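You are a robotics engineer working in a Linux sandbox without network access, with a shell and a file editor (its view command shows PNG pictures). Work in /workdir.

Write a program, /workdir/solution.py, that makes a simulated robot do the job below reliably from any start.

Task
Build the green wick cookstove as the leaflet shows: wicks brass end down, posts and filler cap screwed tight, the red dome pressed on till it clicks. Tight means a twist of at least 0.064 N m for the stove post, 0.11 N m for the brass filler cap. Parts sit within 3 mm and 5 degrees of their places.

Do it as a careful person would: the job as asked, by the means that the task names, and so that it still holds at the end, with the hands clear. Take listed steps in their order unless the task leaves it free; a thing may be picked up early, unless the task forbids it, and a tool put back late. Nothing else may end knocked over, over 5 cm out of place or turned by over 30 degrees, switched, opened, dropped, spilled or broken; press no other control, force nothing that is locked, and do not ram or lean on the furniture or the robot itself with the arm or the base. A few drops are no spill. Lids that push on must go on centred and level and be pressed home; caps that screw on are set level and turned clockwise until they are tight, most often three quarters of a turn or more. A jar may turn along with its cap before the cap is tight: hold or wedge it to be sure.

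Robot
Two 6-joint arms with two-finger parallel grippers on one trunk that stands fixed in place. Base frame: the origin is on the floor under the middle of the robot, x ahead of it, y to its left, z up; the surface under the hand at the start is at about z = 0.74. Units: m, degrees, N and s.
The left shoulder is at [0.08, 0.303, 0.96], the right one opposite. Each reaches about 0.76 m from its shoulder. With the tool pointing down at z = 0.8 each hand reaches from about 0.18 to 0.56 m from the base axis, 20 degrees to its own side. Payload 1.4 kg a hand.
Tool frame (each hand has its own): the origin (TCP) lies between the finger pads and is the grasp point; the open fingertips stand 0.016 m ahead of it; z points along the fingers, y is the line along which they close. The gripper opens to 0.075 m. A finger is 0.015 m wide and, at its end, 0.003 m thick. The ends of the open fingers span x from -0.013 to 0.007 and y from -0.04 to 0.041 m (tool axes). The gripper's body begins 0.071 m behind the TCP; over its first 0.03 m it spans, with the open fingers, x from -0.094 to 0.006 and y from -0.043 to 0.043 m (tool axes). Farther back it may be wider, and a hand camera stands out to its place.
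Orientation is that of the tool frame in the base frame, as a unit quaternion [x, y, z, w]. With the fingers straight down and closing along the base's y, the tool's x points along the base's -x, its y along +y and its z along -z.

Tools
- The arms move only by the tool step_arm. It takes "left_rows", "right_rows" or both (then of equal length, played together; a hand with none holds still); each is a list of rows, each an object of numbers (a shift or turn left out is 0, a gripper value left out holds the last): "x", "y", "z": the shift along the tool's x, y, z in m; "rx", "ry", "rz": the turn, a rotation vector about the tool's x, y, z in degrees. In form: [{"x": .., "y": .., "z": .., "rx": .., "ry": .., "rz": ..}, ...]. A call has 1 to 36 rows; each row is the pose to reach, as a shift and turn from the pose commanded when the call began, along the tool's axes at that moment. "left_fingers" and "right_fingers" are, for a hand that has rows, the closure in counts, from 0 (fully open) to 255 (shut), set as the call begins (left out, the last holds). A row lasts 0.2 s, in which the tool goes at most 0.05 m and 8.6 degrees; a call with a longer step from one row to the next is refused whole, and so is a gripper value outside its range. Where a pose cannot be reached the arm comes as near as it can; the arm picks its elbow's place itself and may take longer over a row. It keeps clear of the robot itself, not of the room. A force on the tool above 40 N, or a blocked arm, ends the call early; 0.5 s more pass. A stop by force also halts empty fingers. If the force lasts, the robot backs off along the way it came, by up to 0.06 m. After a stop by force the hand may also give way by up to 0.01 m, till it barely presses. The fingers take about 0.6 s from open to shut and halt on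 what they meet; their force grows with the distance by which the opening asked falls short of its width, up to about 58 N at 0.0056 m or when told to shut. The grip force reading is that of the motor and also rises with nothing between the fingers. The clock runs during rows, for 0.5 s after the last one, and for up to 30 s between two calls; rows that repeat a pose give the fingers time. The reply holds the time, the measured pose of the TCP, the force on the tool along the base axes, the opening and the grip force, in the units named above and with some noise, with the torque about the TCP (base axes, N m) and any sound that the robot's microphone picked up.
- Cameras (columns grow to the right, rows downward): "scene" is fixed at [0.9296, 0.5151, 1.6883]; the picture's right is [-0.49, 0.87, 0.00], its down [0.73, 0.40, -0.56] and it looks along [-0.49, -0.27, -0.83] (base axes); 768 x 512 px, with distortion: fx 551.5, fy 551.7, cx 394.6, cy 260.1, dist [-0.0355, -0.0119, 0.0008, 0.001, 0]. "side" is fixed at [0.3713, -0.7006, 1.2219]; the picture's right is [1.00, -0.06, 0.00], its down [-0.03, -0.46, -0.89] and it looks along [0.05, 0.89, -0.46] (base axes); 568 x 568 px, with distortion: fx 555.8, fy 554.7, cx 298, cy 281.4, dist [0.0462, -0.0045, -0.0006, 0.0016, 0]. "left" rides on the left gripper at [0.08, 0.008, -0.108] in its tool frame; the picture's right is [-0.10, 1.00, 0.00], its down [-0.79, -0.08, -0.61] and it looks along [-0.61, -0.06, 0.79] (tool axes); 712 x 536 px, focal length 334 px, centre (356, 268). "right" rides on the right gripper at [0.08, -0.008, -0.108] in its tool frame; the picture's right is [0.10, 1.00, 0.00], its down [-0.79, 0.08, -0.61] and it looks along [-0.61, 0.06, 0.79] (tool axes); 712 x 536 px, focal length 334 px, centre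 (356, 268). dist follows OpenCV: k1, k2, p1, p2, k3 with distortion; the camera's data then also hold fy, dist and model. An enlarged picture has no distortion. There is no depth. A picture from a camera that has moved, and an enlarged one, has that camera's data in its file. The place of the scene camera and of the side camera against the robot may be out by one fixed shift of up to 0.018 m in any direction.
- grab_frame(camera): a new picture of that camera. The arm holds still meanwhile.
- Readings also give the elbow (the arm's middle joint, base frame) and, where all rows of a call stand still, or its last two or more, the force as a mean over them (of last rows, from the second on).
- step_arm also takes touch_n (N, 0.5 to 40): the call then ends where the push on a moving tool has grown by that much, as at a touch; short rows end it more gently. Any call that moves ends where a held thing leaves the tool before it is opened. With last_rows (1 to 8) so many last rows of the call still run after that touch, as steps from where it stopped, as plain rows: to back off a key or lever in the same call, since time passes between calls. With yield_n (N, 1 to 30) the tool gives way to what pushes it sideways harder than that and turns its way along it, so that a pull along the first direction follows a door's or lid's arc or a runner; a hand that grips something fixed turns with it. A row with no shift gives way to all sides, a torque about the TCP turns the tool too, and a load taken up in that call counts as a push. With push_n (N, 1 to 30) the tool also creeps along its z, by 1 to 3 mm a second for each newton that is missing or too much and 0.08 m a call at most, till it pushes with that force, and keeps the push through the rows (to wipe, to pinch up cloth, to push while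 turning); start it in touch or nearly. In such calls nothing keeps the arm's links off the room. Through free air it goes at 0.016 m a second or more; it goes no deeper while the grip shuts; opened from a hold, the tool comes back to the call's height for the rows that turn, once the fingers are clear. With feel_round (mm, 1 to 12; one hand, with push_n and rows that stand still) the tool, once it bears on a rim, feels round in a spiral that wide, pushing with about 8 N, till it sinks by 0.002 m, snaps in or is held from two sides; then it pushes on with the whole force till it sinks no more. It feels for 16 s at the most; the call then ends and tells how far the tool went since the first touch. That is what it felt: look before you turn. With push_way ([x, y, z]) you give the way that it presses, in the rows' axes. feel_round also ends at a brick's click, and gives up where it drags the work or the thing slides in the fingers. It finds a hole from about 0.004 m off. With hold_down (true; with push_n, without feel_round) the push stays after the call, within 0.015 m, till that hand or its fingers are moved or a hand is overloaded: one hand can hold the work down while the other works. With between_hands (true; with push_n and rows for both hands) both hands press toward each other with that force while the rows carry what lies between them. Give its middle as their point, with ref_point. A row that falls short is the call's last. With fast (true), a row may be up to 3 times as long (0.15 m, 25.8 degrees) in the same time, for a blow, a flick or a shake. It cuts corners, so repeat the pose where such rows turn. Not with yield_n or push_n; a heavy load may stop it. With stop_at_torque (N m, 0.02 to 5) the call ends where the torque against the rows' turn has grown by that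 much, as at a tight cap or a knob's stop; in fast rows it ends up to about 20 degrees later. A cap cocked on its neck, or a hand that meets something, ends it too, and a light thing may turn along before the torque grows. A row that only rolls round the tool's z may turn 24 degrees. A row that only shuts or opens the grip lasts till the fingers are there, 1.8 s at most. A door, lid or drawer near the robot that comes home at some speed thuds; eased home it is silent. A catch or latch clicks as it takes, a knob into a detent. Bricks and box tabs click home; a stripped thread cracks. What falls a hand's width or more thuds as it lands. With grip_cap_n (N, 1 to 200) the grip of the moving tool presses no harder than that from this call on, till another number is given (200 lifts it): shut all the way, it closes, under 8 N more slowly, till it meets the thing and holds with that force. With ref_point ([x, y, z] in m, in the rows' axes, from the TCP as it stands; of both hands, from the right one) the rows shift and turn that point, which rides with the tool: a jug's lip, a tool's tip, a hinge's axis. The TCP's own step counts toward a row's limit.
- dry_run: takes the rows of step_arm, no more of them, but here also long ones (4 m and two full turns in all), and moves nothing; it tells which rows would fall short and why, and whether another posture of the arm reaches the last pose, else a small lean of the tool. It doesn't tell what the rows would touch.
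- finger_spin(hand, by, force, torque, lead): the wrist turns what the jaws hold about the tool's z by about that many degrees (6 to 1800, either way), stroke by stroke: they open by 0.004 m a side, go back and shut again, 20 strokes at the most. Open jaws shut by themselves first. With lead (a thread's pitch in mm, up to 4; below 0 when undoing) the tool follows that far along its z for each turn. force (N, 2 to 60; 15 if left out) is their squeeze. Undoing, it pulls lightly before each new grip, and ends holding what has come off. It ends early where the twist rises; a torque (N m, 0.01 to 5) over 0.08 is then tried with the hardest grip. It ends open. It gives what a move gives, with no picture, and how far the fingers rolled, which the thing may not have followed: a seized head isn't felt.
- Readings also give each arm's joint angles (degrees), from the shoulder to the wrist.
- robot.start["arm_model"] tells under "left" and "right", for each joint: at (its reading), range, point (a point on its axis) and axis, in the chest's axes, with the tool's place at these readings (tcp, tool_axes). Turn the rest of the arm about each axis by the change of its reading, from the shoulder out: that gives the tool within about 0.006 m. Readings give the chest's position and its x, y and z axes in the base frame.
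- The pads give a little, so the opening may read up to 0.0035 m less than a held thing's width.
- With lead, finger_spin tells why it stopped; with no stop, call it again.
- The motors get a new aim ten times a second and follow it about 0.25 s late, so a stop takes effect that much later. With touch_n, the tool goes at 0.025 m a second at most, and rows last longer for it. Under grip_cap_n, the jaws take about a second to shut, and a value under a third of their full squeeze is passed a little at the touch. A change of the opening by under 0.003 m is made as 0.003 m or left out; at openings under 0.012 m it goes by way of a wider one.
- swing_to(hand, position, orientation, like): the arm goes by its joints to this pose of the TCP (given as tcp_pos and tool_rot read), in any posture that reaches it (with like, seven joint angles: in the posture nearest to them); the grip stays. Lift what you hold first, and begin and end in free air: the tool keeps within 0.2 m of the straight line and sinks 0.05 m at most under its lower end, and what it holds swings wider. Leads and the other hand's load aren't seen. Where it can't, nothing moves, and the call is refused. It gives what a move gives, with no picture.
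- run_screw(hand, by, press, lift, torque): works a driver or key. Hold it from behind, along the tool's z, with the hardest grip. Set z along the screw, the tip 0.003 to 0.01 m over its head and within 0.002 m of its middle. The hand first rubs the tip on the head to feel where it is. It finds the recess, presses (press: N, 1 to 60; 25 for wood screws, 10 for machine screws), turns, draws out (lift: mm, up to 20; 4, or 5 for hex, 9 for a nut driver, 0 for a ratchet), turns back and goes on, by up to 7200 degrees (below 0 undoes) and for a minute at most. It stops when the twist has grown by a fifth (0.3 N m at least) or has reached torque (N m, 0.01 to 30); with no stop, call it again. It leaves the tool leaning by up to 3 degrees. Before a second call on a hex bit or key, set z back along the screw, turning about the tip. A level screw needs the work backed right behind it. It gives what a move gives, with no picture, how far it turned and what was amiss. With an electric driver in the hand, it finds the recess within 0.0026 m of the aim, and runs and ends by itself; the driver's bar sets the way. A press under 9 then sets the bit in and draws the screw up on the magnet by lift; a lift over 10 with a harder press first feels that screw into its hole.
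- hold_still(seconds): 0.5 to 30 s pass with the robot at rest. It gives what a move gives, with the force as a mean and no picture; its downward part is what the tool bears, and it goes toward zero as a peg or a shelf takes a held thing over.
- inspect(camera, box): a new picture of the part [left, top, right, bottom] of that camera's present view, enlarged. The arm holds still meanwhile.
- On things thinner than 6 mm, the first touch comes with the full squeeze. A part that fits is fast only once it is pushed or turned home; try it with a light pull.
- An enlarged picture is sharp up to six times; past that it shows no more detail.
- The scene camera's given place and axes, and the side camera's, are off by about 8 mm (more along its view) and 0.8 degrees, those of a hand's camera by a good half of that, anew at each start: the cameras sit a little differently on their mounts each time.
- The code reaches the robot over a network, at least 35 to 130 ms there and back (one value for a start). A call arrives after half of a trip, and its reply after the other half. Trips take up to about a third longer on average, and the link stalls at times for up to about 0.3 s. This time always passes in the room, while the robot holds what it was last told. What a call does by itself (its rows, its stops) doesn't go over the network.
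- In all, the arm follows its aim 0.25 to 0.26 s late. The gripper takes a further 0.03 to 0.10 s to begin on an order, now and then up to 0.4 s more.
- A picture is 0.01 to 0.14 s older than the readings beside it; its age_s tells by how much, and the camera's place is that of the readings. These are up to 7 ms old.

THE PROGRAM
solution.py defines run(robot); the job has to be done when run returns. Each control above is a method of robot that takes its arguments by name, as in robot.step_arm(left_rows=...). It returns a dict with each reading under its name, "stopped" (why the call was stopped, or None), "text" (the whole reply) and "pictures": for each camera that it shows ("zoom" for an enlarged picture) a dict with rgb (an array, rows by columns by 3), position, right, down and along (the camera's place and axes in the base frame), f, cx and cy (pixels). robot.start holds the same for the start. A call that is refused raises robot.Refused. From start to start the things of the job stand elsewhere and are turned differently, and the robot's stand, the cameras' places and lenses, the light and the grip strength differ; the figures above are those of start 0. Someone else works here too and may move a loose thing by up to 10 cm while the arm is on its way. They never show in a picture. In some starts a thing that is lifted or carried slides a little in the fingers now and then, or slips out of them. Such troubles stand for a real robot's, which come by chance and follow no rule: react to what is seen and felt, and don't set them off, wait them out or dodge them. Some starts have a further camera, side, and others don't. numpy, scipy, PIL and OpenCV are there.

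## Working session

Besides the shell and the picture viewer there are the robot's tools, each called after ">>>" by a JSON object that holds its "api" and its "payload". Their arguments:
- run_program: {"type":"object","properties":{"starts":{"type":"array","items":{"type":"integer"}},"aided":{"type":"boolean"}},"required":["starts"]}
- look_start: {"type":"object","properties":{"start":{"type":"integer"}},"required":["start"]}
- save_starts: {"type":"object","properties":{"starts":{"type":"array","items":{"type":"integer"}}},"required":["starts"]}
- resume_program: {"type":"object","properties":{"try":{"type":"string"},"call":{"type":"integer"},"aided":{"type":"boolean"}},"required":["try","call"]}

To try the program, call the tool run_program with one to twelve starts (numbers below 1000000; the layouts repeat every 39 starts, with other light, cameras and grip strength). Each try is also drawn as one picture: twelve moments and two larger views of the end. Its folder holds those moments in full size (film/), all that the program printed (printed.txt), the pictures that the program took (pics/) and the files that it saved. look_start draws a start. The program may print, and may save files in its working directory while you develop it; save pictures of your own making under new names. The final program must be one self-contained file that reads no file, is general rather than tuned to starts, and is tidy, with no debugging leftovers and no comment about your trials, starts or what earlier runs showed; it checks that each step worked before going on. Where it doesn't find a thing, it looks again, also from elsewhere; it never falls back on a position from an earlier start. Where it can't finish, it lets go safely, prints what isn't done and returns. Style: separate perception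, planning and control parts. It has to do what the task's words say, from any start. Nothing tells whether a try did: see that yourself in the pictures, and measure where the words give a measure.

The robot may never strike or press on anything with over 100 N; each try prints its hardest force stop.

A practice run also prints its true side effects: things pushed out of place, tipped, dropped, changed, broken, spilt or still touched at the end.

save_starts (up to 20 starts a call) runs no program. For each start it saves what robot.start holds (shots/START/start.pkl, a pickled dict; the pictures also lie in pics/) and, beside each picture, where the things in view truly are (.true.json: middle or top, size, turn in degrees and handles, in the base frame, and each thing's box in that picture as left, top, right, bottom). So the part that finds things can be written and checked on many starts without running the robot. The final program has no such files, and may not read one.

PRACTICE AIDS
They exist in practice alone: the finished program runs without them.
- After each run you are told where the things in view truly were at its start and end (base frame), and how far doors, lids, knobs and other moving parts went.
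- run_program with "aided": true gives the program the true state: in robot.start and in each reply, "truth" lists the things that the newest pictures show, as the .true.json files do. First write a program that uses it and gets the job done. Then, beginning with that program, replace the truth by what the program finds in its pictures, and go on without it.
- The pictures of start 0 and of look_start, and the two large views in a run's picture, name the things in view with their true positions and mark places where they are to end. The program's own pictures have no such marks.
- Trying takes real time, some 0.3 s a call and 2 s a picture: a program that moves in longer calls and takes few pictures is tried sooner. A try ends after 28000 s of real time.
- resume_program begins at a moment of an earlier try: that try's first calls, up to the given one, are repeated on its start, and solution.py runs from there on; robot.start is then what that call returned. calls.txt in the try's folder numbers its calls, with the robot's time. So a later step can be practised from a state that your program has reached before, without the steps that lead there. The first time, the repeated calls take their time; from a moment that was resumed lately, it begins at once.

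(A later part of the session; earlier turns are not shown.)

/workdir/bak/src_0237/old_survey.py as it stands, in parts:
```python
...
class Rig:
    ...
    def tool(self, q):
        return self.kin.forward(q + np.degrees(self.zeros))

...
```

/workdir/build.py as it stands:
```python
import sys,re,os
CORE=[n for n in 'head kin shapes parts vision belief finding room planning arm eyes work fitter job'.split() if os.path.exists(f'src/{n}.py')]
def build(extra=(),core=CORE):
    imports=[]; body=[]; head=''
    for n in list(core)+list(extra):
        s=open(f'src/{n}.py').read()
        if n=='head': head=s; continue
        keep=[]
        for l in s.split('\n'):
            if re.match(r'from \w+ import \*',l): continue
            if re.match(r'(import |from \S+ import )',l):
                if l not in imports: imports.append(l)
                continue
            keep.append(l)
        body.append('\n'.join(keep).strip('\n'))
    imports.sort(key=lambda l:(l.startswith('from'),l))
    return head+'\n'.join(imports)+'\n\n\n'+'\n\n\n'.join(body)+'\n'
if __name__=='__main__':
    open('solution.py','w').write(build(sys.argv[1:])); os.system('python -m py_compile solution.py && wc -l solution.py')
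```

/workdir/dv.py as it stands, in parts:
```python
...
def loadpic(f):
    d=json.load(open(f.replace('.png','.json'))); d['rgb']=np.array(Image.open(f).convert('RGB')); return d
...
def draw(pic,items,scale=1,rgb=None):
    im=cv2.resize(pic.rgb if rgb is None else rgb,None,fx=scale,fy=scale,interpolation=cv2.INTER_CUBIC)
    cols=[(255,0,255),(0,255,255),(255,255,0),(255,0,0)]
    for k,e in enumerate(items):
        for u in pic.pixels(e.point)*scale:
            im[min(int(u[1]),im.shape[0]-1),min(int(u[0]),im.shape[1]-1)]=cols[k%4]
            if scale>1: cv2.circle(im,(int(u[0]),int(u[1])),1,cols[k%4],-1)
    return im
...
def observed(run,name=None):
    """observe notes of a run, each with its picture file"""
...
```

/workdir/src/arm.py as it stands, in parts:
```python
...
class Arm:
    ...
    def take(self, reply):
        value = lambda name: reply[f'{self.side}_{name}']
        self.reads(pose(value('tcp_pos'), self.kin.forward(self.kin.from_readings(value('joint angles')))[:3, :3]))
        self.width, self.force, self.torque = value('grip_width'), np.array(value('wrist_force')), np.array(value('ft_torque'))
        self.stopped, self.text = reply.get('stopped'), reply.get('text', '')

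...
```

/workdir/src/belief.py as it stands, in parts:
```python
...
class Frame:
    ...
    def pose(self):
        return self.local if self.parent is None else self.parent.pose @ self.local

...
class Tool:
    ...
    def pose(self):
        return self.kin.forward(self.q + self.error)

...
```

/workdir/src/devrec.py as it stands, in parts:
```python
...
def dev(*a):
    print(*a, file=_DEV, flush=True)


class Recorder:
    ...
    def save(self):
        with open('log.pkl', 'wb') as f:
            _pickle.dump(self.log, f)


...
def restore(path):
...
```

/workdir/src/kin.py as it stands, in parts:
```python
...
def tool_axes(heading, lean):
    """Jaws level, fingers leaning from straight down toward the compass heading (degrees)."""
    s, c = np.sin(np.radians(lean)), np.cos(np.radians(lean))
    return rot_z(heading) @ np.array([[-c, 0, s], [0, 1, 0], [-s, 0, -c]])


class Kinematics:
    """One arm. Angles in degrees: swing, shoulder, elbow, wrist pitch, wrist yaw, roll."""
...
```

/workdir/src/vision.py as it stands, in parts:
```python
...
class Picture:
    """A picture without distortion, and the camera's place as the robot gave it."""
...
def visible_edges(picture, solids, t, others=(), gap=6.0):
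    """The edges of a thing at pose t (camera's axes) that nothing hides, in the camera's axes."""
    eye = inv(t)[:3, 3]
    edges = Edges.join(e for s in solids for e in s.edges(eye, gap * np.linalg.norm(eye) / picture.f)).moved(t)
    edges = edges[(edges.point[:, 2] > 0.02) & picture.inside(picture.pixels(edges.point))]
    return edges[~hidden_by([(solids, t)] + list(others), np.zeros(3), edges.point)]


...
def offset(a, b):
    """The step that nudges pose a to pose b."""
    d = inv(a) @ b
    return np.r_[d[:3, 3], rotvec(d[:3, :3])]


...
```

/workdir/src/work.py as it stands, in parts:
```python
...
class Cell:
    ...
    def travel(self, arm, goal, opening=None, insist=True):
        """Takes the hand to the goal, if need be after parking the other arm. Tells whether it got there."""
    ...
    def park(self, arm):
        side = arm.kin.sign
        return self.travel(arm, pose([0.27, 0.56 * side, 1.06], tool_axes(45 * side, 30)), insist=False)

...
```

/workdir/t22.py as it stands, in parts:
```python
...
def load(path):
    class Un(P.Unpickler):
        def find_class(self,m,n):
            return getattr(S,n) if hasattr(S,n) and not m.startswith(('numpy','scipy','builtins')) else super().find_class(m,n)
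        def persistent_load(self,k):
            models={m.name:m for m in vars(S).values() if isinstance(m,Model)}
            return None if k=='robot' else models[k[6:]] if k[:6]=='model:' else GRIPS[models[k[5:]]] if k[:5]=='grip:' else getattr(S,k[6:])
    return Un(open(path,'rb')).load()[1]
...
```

```bash
cd /workdir; cat > t23.py <<'E'
import pickle,numpy as np
np.set_printoptions(precision=2,suppress=True,linewidth=200)
from dv import *
D=pickle.load(open('v/lag.pkl','rb'))
# does the arm go on moving after the reply?
for run in ('016_start0','018_start0'):
    log=pickle.load(open('runs/'+run+'/log.pkl','rb')); last={}; out=[]
    for name,kw,r,p in log:
        if name=='step_arm':
            s='left' if 'left_rows' in kw else 'right'; o='right' if s=='left' else 'left'
            if o in last: out.append(np.array(r[o+'_tcp_pos'])-last[o]); del last[o]
            last[s]=np.array(r[s+'_tcp_pos'])
    print(run,np.array(out).T*1e3)
S=[d for d in D if len(d['qc'])==2 and np.abs(d['qc'][1]-d['qc'][0]).max()<1.2 and np.abs(d['F']).max()<3]
print(len(S))
for j in range(6):
    dc=np.array([d['qc'][1,j]-d['qc'][0,j] for d in S]); dq=np.array([d['q1'][j]-d['q0'][j] for d in S]); l0=np.array([d['qc'][0,j]-d['q0'][j] for d in S]); l1=l0+dc-dq
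    A=np.c_[dc,l0,np.ones(len(S))]; c=np.linalg.lstsq(A,dq,rcond=None)[0]
    print(j,'sd dc %.2f dq %.2f lag %.2f+-%.2f'%(dc.std(),dq.std(),l1.mean(),l1.std()),'fit',c,'res %.3f'%(dq-A@c).std())
# cartesian
K={s:Kinematics(s) for s in('left','right')}
R=[]
for d in S:
    k=K[d['side']]; f=k.forward
    R.append(np.r_[offset(f(d['qc'][0]),f(d['qc'][1])),offset(f(d['q0']),f(d['q1'])),offset(f(d['q0']),f(d['qc'][0]))])
R=np.array(R)*np.tile([1e3]*3+[57.3]*3,3)
for j in range(6):
    A=np.c_[R[:,j],R[:,12+j],np.ones(len(R))]; c=np.linalg.lstsq(A,R[:,6+j],rcond=None)[0]; print('cart',j,'sd',R[:,[j,6+j,12+j]].std(0),c,'res %.3f'%(R[:,6+j]-A@c).std())
E
python t23.py
```

```text
016_start0 []
018_start0 [[ 0.4  0.2 -0.1 -0.2  0.2  0.2  0.   0.1  0. ]
 [ 0.   0.   0.1  0.1  0.   0.1 -0.1  0.   0.1]
 [ 0.8  0.2 -0.1  0.   0.3  0.2 -0.1  0.   0. ]]
141
0 sd dc 0.09 dq 0.13 lag -0.05+-0.18 fit [1.1201 0.039  0.0065] res 0.078
1 sd dc 0.19 dq 0.24 lag -0.08+-0.23 fit [0.7492 0.3788 0.0341] res 0.137
2 sd dc 0.37 dq 0.63 lag -0.10+-0.39 fit [1.0299 0.5418 0.0813] res 0.336
3 sd dc 0.35 dq 0.45 lag -0.12+-0.39 fit [0.7088 0.4431 0.0023] res 0.253
4 sd dc 0.12 dq 0.16 lag 0.01+-0.62 fit [ 0.8445  0.06   -0.007 ] res 0.111
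5 sd dc 0.12 dq 0.14 lag -0.08+-0.29 fit [ 0.6411  0.128  -0.0062] res 0.103
cart 0 sd [1.0289 1.8217 1.3929] [1.152  0.3496 0.5652] res 1.063
cart 1 sd [0.5787 0.6955 2.7266] [0.9583 0.0098 0.017 ] res 0.412
cart 2 sd [1.2228 1.4418 1.679 ] [0.8074 0.4537 0.4887] res 0.847
cart 3 sd [0.1159 0.1373 0.6742] [0.7727 0.0472 0.0055] res 0.096
cart 4 sd [0.2205 0.3144 0.3037] [0.8513 0.3085 0.0859] res 0.193
cart 5 sd [0.1281 0.1537 0.2465] [ 0.6373  0.2109 -0.0111] res 0.104
```

```bash
cd /workdir; cat > src/exp13.py <<'E'
def test(robot):
    F = restore('/workdir/runs/018_start0/ck_617.pkl'); cell = F.cell
    R = cell.arms[1]
    cell.park(cell.arms[0])
    cell.travel(R, pose([0.48, -0.05, 1.0], tool_axes(35, 28)))
    def show(tag, rows, n, **kw):
        out = []
        for k in range(n):
            a, qa = R.read, R.tool.q
            r = robot.step_arm(right_rows=rows if not callable(rows) else rows(k), **kw); R.take(r)
            out.append(np.r_[offset(a, R.read) * U, R.tool.q - qa, R.force])
        out = np.array(out); dev(tag); dev(out)
    show('zero', [dict(x=0)], 10)
    show('zero5', [dict(x=0)] * 5, 6)
    out = []
    for k in range(3):
        a = R.read; R.take(robot.hold_still(seconds=1)); dev('hold', offset(a, R.read) * U)
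    show('z+0.3', [dict(z=0.0003)], 12)
    show('y+0.3', [dict(y=0.0003)], 10)
    show('x+0.3 rest', [dict(x=0.0003)] * 3, 12)
    show('z 10 slow', [dict(z=0.001 * k) for k in range(1, 11)], 3)
    show('z -10 slow', [dict(z=-0.001 * k) for k in range(1, 11)], 3)
    show('z 3 touch', [dict(z=0.003)], 5, touch_n=20)
E
python build.py devrec exp0 exp13
```

```text
1600 solution.py
```

>>> {"api": "resume_program", "payload": {"try": "018_start0", "call": 617}}

```text
start 0: the program ran to its end; ended at 776 s after 66 calls; force stops 0; side effects: none; picture: runs/019_start0/film.png
truly, at the start (base frame, m): green stove tank middle [0.509, 0.112, 0.792], turned -79.0 degrees; stove wick middle [0.33, 0.43, 0.783], turned -95.0 degrees; stove wick middle [0.327, 0.395, 0.783], turned -95.0 degrees; stove wick middle [0.324, 0.359, 0.783], turned -95.0 degrees; stove wick middle [0.32, 0.323, 0.783], turned -95.0 degrees; stove wick middle [0.37, 0.427, 0.783], turned -95.0 degrees; stove wick middle [0.367, 0.391, 0.783], turned -95.0 degrees; stove wick middle [0.364, 0.355, 0.783], turned -95.0 degrees; stove wick middle [0.36, 0.319, 0.783], turned -95.0 degrees; inner burner sleeve middle [0.35, 0.645, 0.772], turned -65.0 degrees; outer burner sleeve middle [0.496, 0.637, 0.78], turned 54.0 degrees; green heat shield middle [0.583, 0.427, 0.787], turned -147.0 degrees; flame spreader middle [0.315, 0.193, 0.754], turned -15.0 degrees; black pot ring middle [0.633, -0.182, 0.752], turned -89.0 degrees; stove post middle [0.316, -0.103, 0.826], turned -85.0 degrees; stove post middle [0.32, -0.147, 0.826], turned -85.0 degrees
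truly, at the end (base frame, m): green stove tank middle [0.509, 0.113, 0.792], turned -79.0 degrees; stove wick middle [0.502, 0.077, 0.83], turned -139.0 degrees; stove wick middle [0.53, 0.082, 0.83], turned -138.0 degrees; stove wick middle [0.545, 0.106, 0.83], turned -119.0 degrees; stove wick middle [0.473, 0.12, 0.83], turned -138.0 degrees; stove wick middle [0.488, 0.144, 0.83], turned -117.0 degrees; stove wick middle [0.478, 0.093, 0.83], turned -119.0 degrees; stove wick middle [0.516, 0.149, 0.83], turned -129.0 degrees; inner burner sleeve middle [0.509, 0.113, 0.867], turned -134.0 degrees; outer burner sleeve middle [0.508, 0.113, 0.875], turned -8.0 degrees; green heat shield middle [0.583, 0.427, 0.787], turned -147.0 degrees; flame spreader middle [0.508, 0.113, 0.906], turned -14.0 degrees; black pot ring middle [0.633, -0.182, 0.752], turned -89.0 degrees; stove post middle [0.316, -0.103, 0.826], turned -85.0 degrees; stove post middle [0.32, -0.147, 0.826], turned -85.0 degrees; stove post middle [0.324, -0.192, 0.826], turned -85.0 degrees
```

```bash
cd /workdir; cat runs/019_start0/dev.txt
```

```text
zero
[[ 0.    0.    0.    0.    0.    0.    0.    0.    0.    0.    0.    0.   -1.8  -0.6  -1.2 ]
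 [-0.12 -0.06 -0.05  0.    0.    0.   -0.01  0.03 -0.08  0.04  0.    0.01 -1.7  -0.5  -1.1 ]
 [-0.05  0.08  0.03  0.    0.    0.    0.01  0.02 -0.03  0.01 -0.01 -0.01 -1.4  -1.1  -1.3 ]
 [ 0.    0.    0.    0.    0.    0.    0.    0.    0.    0.    0.    0.   -2.8  -1.   -0.5 ]
 [ 0.    0.    0.    0.    0.    0.    0.    0.    0.    0.    0.    0.   -2.9  -0.9  -0.8 ]
 [ 0.    0.    0.   -0.    0.1   0.   -0.    0.13 -0.25  0.21  0.   -0.   -1.   -0.9  -0.9 ]
 [ 0.    0.    0.    0.   -0.1  -0.    0.   -0.13  0.25 -0.21 -0.    0.   -0.9  -0.9  -0.6 ]
 [ 0.    0.    0.    0.    0.    0.    0.    0.    0.    0.    0.    0.   -1.6  -1.3   0.  ]
 [-0.07 -0.06  0.04  0.    0.    0.   -0.01  0.03 -0.04  0.02  0.    0.01 -1.4  -0.7  -0.5 ]
 [ 0.    0.    0.    0.    0.    0.    0.    0.    0.    0.    0.    0.   -2.   -0.8   0.  ]]
zero5
[[ 0.    0.08  0.11  0.    0.    0.    0.01  0.01  0.01 -0.02 -0.01 -0.01 -1.7  -1.2  -0.3 ]
 [ 0.    0.    0.    0.    0.    0.    0.    0.    0.    0.    0.    0.   -1.4  -1.3  -1.2 ]
 [ 0.    0.    0.    0.    0.    0.    0.    0.    0.    0.    0.    0.   -0.9  -1.1   0.1 ]
 [ 0.    0.    0.    0.    0.    0.    0.    0.    0.    0.    0.    0.   -0.6   0.5  -0.2 ]
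 [ 0.05  0.    0.09  0.    0.    0.    0.   -0.01  0.03 -0.03  0.    0.   -0.3  -0.2  -0.5 ]
 [ 0.    0.    0.    0.    0.    0.    0.    0.    0.    0.    0.    0.   -0.9  -0.9  -0.9 ]]
hold [0. 0. 0. 0. 0. 0.]
hold [0.05 0.   0.09 0.   0.   0.  ]
hold [0. 0. 0. 0. 0. 0.]
z+0.3
[[-0.77 -0.36  0.1   0.    0.   -0.   -0.04  0.25 -0.47  0.22  0.02  0.04 -1.9  -1.2  -1.5 ]
 [ 0.    0.    0.    0.    0.    0.    0.    0.    0.    0.    0.    0.   -2.7  -0.6  -0.2 ]
 [-0.07 -0.06  0.04  0.    0.    0.   -0.01  0.03 -0.04  0.02  0.    0.01 -2.2  -0.5  -1.3 ]
 [ 0.9   0.48  0.52 -0.01  0.2   0.    0.06  0.04  0.08  0.08 -0.03 -0.05  0.6   1.    0.7 ]
 [ 0.05  0.    0.09  0.    0.    0.    0.   -0.01  0.03 -0.03  0.    0.    1.    1.1  -0.2 ]
 [ 0.    0.    0.    0.    0.    0.    0.    0.    0.    0.    0.    0.   -0.6  -0.2   0.7 ]
 [ 0.27  0.2   0.99 -0.05 -0.   -0.09  0.02  0.01  0.21 -0.22  0.04  0.07 -2.6  -1.   -1.  ]
 [-0.22  0.03 -0.11  0.    0.    0.    0.    0.05 -0.13  0.08 -0.   -0.   -2.2  -1.2  -0.7 ]
 [ 0.12 -0.39 -0.07  0.05  0.    0.09 -0.04 -0.04  0.06 -0.02 -0.03 -0.05 -0.1   0.2   0.9 ]
 [ 1.34  0.31  1.08 -0.06  0.2  -0.08  0.02 -0.03  0.36 -0.13  0.04  0.07 -2.3  -1.4  -0.9 ]
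 [-0.51 -0.09 -0.29  0.05 -0.1   0.08  0.   -0.01 -0.07 -0.02 -0.05 -0.09 -1.8  -1.3  -1.3 ]
 [ 0.17  0.22  0.36 -0.05  0.1  -0.08  0.02  0.11 -0.12  0.11  0.04  0.07 -0.5   0.1   0.6 ]]
y+0.3
[[-0.02 -0.14  0.01  0.   -0.1  -0.   -0.02 -0.12  0.23 -0.21  0.01  0.02 -1.1  -1.5  -0.7 ]
 [-0.15  0.53 -0.03  0.    0.    0.    0.07  0.03 -0.07  0.04 -0.03 -0.06 -0.3  -0.2   0.3 ]
 [ 0.    0.    0.    0.    0.    0.    0.    0.    0.    0.    0.    0.   -0.1  -0.7   0.  ]
 [-0.71  0.41  0.05 -0.05 -0.   -0.09  0.05  0.21 -0.41  0.2   0.03  0.05 -2.1  -2.3  -0.4 ]
 [-0.12  0.22 -0.16  0.   -0.1  -0.    0.03 -0.12  0.17 -0.16 -0.01 -0.02  0.6   0.1   1.  ]
 [ 0.53  0.23  0.27 -0.    0.1   0.    0.03 -0.    0.09  0.01 -0.01 -0.02  1.1   0.5   0.6 ]
 [ 0.05  0.    0.09  0.    0.    0.    0.   -0.01  0.03 -0.03  0.    0.    0.5   0.5  -0.6 ]
 [ 0.    0.    0.    0.    0.    0.    0.    0.    0.    0.    0.    0.    0.2  -0.1  -0.1 ]
 [-1.44  1.43 -0.34  0.01 -0.1  -0.18  0.21  0.24 -0.6   0.25 -0.1  -0.   -1.7  -1.4  -0.6 ]
 [-0.07 -0.06  0.04  0.    0.    0.   -0.01  0.03 -0.04  0.02  0.    0.01 -1.   -0.9  -1.1 ]]
x+0.3 rest
[[ 2.56  0.14  2.   -0.11  0.19  0.   -0.03 -0.3   1.12 -0.62  0.11  0.03  1.8   1.2   0.1 ]
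 [ 0.07  0.06 -0.04  0.    0.    0.    0.01 -0.03  0.04 -0.02 -0.   -0.01  1.1   0.9   1.1 ]
 [ 0.65  0.56  0.21  0.09  0.2   0.    0.1   0.08 -0.08  0.2  -0.15 -0.09  2.4   1.    0.9 ]
 [ 0.    0.    0.    0.    0.    0.    0.    0.    0.    0.    0.    0.    1.5   1.1   0.6 ]
 [ 1.   -0.29  0.13 -0.    0.1   0.   -0.04 -0.14  0.34 -0.09  0.02  0.04  2.3   1.1  -0.2 ]
 [ 0.07  0.06 -0.04  0.    0.    0.    0.01 -0.03  0.04 -0.02 -0.   -0.01  2.3   0.2   0.2 ]
 [ 0.    0.    0.    0.    0.    0.    0.    0.    0.    0.    0.    0.    1.6   0.9   0.6 ]
 [-0.05 -0.   -0.09  0.    0.    0.    0.    0.01 -0.03  0.03  0.    0.    0.9   1.6   0.4 ]
 [ 1.31 -0.12  0.19 -0.1   0.09  0.   -0.06 -0.23  0.52 -0.19  0.13  0.05  2.1   1.1   0.8 ]
 [ 0.    0.    0.    0.   -0.1  -0.   -0.   -0.13  0.24 -0.21  0.   -0.    1.4   0.6   0.1 ]
 [ 1.02 -0.07  0.24 -0.    0.1   0.   -0.01 -0.14  0.35 -0.11  0.01  0.01  2.9   0.8   0.2 ]
 [ 0.07  0.06 -0.04  0.   -0.1  -0.    0.01 -0.15  0.28 -0.22 -0.   -0.01  1.1   1.1   0.9 ]]
z 10 slow
[[-1.85 -0.18  6.39  0.02 -0.4  -0.01  0.01  0.66  0.15 -1.21 -0.   -0.01 -0.5  -0.8   0.1 ]
 [ 0.2   0.28 10.1   0.05  0.   -0.09  0.09  1.02  0.4  -1.42 -0.1   0.01 -0.3   0.5  -0.4 ]
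 [ 0.21 -0.22 10.9  -0.    0.1   0.    0.    1.3   0.04 -1.25 -0.   -0.   -0.1   0.4   0.9 ]]
z -10 slow
[[ -0.37   0.45  -6.44   0.    -0.    -0.     0.04  -0.64  -0.28   0.92  -0.02  -0.04   0.8   -0.7   -1.1 ]
 [  0.57  -0.25  -9.94   0.05  -0.1    0.08  -0.05  -1.37   0.32   0.95  -0.02  -0.04  -0.4    0.4   -0.2 ]
 [ -1.37   0.22 -10.47  -0.04  -0.1   -0.09  -0.    -0.83  -0.9    1.63   0.05   0.09   1.4    0.4    1.6 ]]
z 3 touch
[[ 0.66 -0.19  0.66 -0.    0.1   0.   -0.03  0.01  0.16 -0.07  0.01  0.02  0.   -1.4  -0.4 ]
 [ 0.71  0.17  2.24 -0.06  0.1   0.09 -0.    0.15  0.26 -0.31  0.05 -0.08 -1.6  -0.7   0.2 ]
 [ 0.45 -0.14  3.07 -0.    0.1   0.   -0.01  0.32  0.13 -0.34  0.01  0.01 -2.6  -1.1  -2.1 ]
 [-0.36 -0.1   2.95  0.   -0.   -0.   -0.    0.41 -0.1  -0.3   0.    0.   -2.1  -0.9  -0.6 ]
 [-0.41  0.51  3.2   0.06 -0.1  -0.09  0.1   0.32  0.11 -0.53 -0.1  -0.   -1.3  -0.3  -0.8 ]]
```

```bash
cd /workdir
cat > t24.py <<'E'
import pickle,numpy as np
np.set_printoptions(precision=2,suppress=True,linewidth=200)
D=pickle.load(open('v/lag.pkl','rb'))
for side in('left','right'):
  S=[d for d in D if d['side']==side]
  print(side,len(S))
  for j in range(6):
    rows=[]
    for i,d in enumerate(S):
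        c=d['qc'][:,j]
        # direction of the last 1.5 deg of commanded motion
        k=[n for n in range(len(c)) if abs(c[-1]-c[n])>1.2]
        if not k or np.abs(d['F']).max()>3.5: continue
        seg=c[k[-1]:]; s=np.sign(c[-1]-c[k[-1]])
        if np.any(np.diff(seg)*s<-0.05): continue
        v=abs(c[-1]-c[-2])
        rows.append((i,s,v,c[-1]-d['q1'][j]))
    R=np.array(rows); A=np.c_[R[:,1],np.ones(len(R)),R[:,0]/100,R[:,1]*np.minimum(R[:,2],3)]; c=np.linalg.lstsq(A,R[:,3],rcond=None)[0]
    print(j,len(R),'b,bias,drift,speed',c,'res %.2f'%(R[:,3]-A@c).std())
    if side=='left' and j in(0,2,4): print('   +',R[R[:,1]>0,3],'\n   -',R[R[:,1]<0,3])
E
python t24.py
```

```text
left 331
0 22 b,bias,drift,speed [ 0.01  0.01 -0.07  0.  ] res 0.08
   + [ 0.2  -0.09 -0.03 -0.12  0.1  -0.01 -0.08 -0.1  -0.11 -0.28 -0.25 -0.25] 
   - [-0.06 -0.07 -0.02 -0.09 -0.17 -0.14 -0.08 -0.05 -0.04 -0.21]
1 68 b,bias,drift,speed [ 0.13 -0.08  0.04  0.1 ] res 0.24
2 106 b,bias,drift,speed [ 0.06  0.08 -0.15  0.09] res 0.44
   + [ 0.22 -0.09 -0.12  1.   -0.09 -0.18 -0.02 -0.03 -0.12  1.3   1.22 -0.2  -0.12 -0.11  0.15 -0.22  0.84 -0.46 -0.35 -0.15 -0.01  0.09  0.53 -0.17 -0.24  0.04  0.11  0.2   1.07  0.37  0.51 -0.08 -0.43
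  0.19 -0.09  0.24  0.3  -0.1  -0.2  -0.25  0.3  -0.29  0.17 -0.11 -0.31 -0.24 -0.15 -0.32 -0.22 -0.28 -0.61 -0.19  0.42 -0.41 -0.08  0.16  0.17 -0.66  0.12 -0.22 -0.97 -0.5  -0.44 -1.09 -0.68  0.08
  0.02  0.31 -0.03 -0.21 -0.17  0.12] 
   - [-0.03  1.2  -1.6  -0.12 -1.03  0.03  0.02  0.65 -0.56 -0.05 -0.2  -1.02 -0.   -0.39 -0.49 -0.85 -0.07 -0.06 -0.48 -0.24 -0.17 -0.   -0.36 -0.19 -0.34 -0.35  0.07 -0.06 -1.81 -0.79  0.06 -0.47 -0.84
 -0.61]
3 108 b,bias,drift,speed [ 0.19 -0.13  0.07  0.06] res 0.36
4 18 b,bias,drift,speed [ 0.27 -0.03  0.03 -1.75] res 0.07
   + [ 0.15  0.31  0.28  0.18  0.38  0.35 -1.04  0.29] 
   - [-0.31 -0.19 -0.24 -0.34 -0.29 -0.25 -0.36 -0.14 -0.12 -0.27]
5 21 b,bias,drift,speed [ 0.14 -0.23  0.09 -1.09] res 0.15
right 37
0 8 b,bias,drift,speed [0.02 0.27 0.91 0.  ] res 0.22
1 12 b,bias,drift,speed [ 0.14 -0.34  1.01 -0.19] res 0.26
2 15 b,bias,drift,speed [ 0.2   0.05 -2.6   0.03] res 0.31
3 16 b,bias,drift,speed [0.16 0.08 2.55 0.04] res 0.20
4 7 b,bias,drift,speed [ 3.31e-01  2.53e-01 -2.76e+00 -1.08e+13] res 0.04
5 8 b,bias,drift,speed [ 3.84e-01 -1.35e-01 -1.23e+00 -4.11e+12] res 0.13
```

```bash
cd /workdir; cat > show.py <<'E'
# show.py RUN n1 n2 ... : draws the fits (magenta) of the pictures at these calls
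from dv import *
from parts import *
import parts
M={m.name:m for m in vars(parts).values() if isinstance(m,Model)}
run=sys.argv[1]; O=observed(run); ims=[]
for n in sys.argv[2:]:
    L=[o for o in O if o['n']==int(n)]
    p=Picture(loadpic(L[0]['file']))
    ims.append(draw(p,[visible_edges(p,M[o['name']].solids,o['fit'],[(M[u['name']].solids,u['fit']) for u in L if u is not o],gap=5) for o in L],2 if len(sys.argv)==3 else 1))
    print(n,L[0]['file'],[(o['name'],round(o['score'],2)) for o in L])
w=min(2,len(ims)); ims+=[0*ims[0]]*(-len(ims)%w)
Image.fromarray(np.vstack([np.hstack(ims[i:i+w]) for i in range(0,len(ims),w)])).save('v/m.png')
E
python show.py runs/018_start0 637
```

```text
637 runs/018_start0/pics/699_zoom.png [('tank', np.float64(0.84)), ('post', np.float64(0.63))]
```

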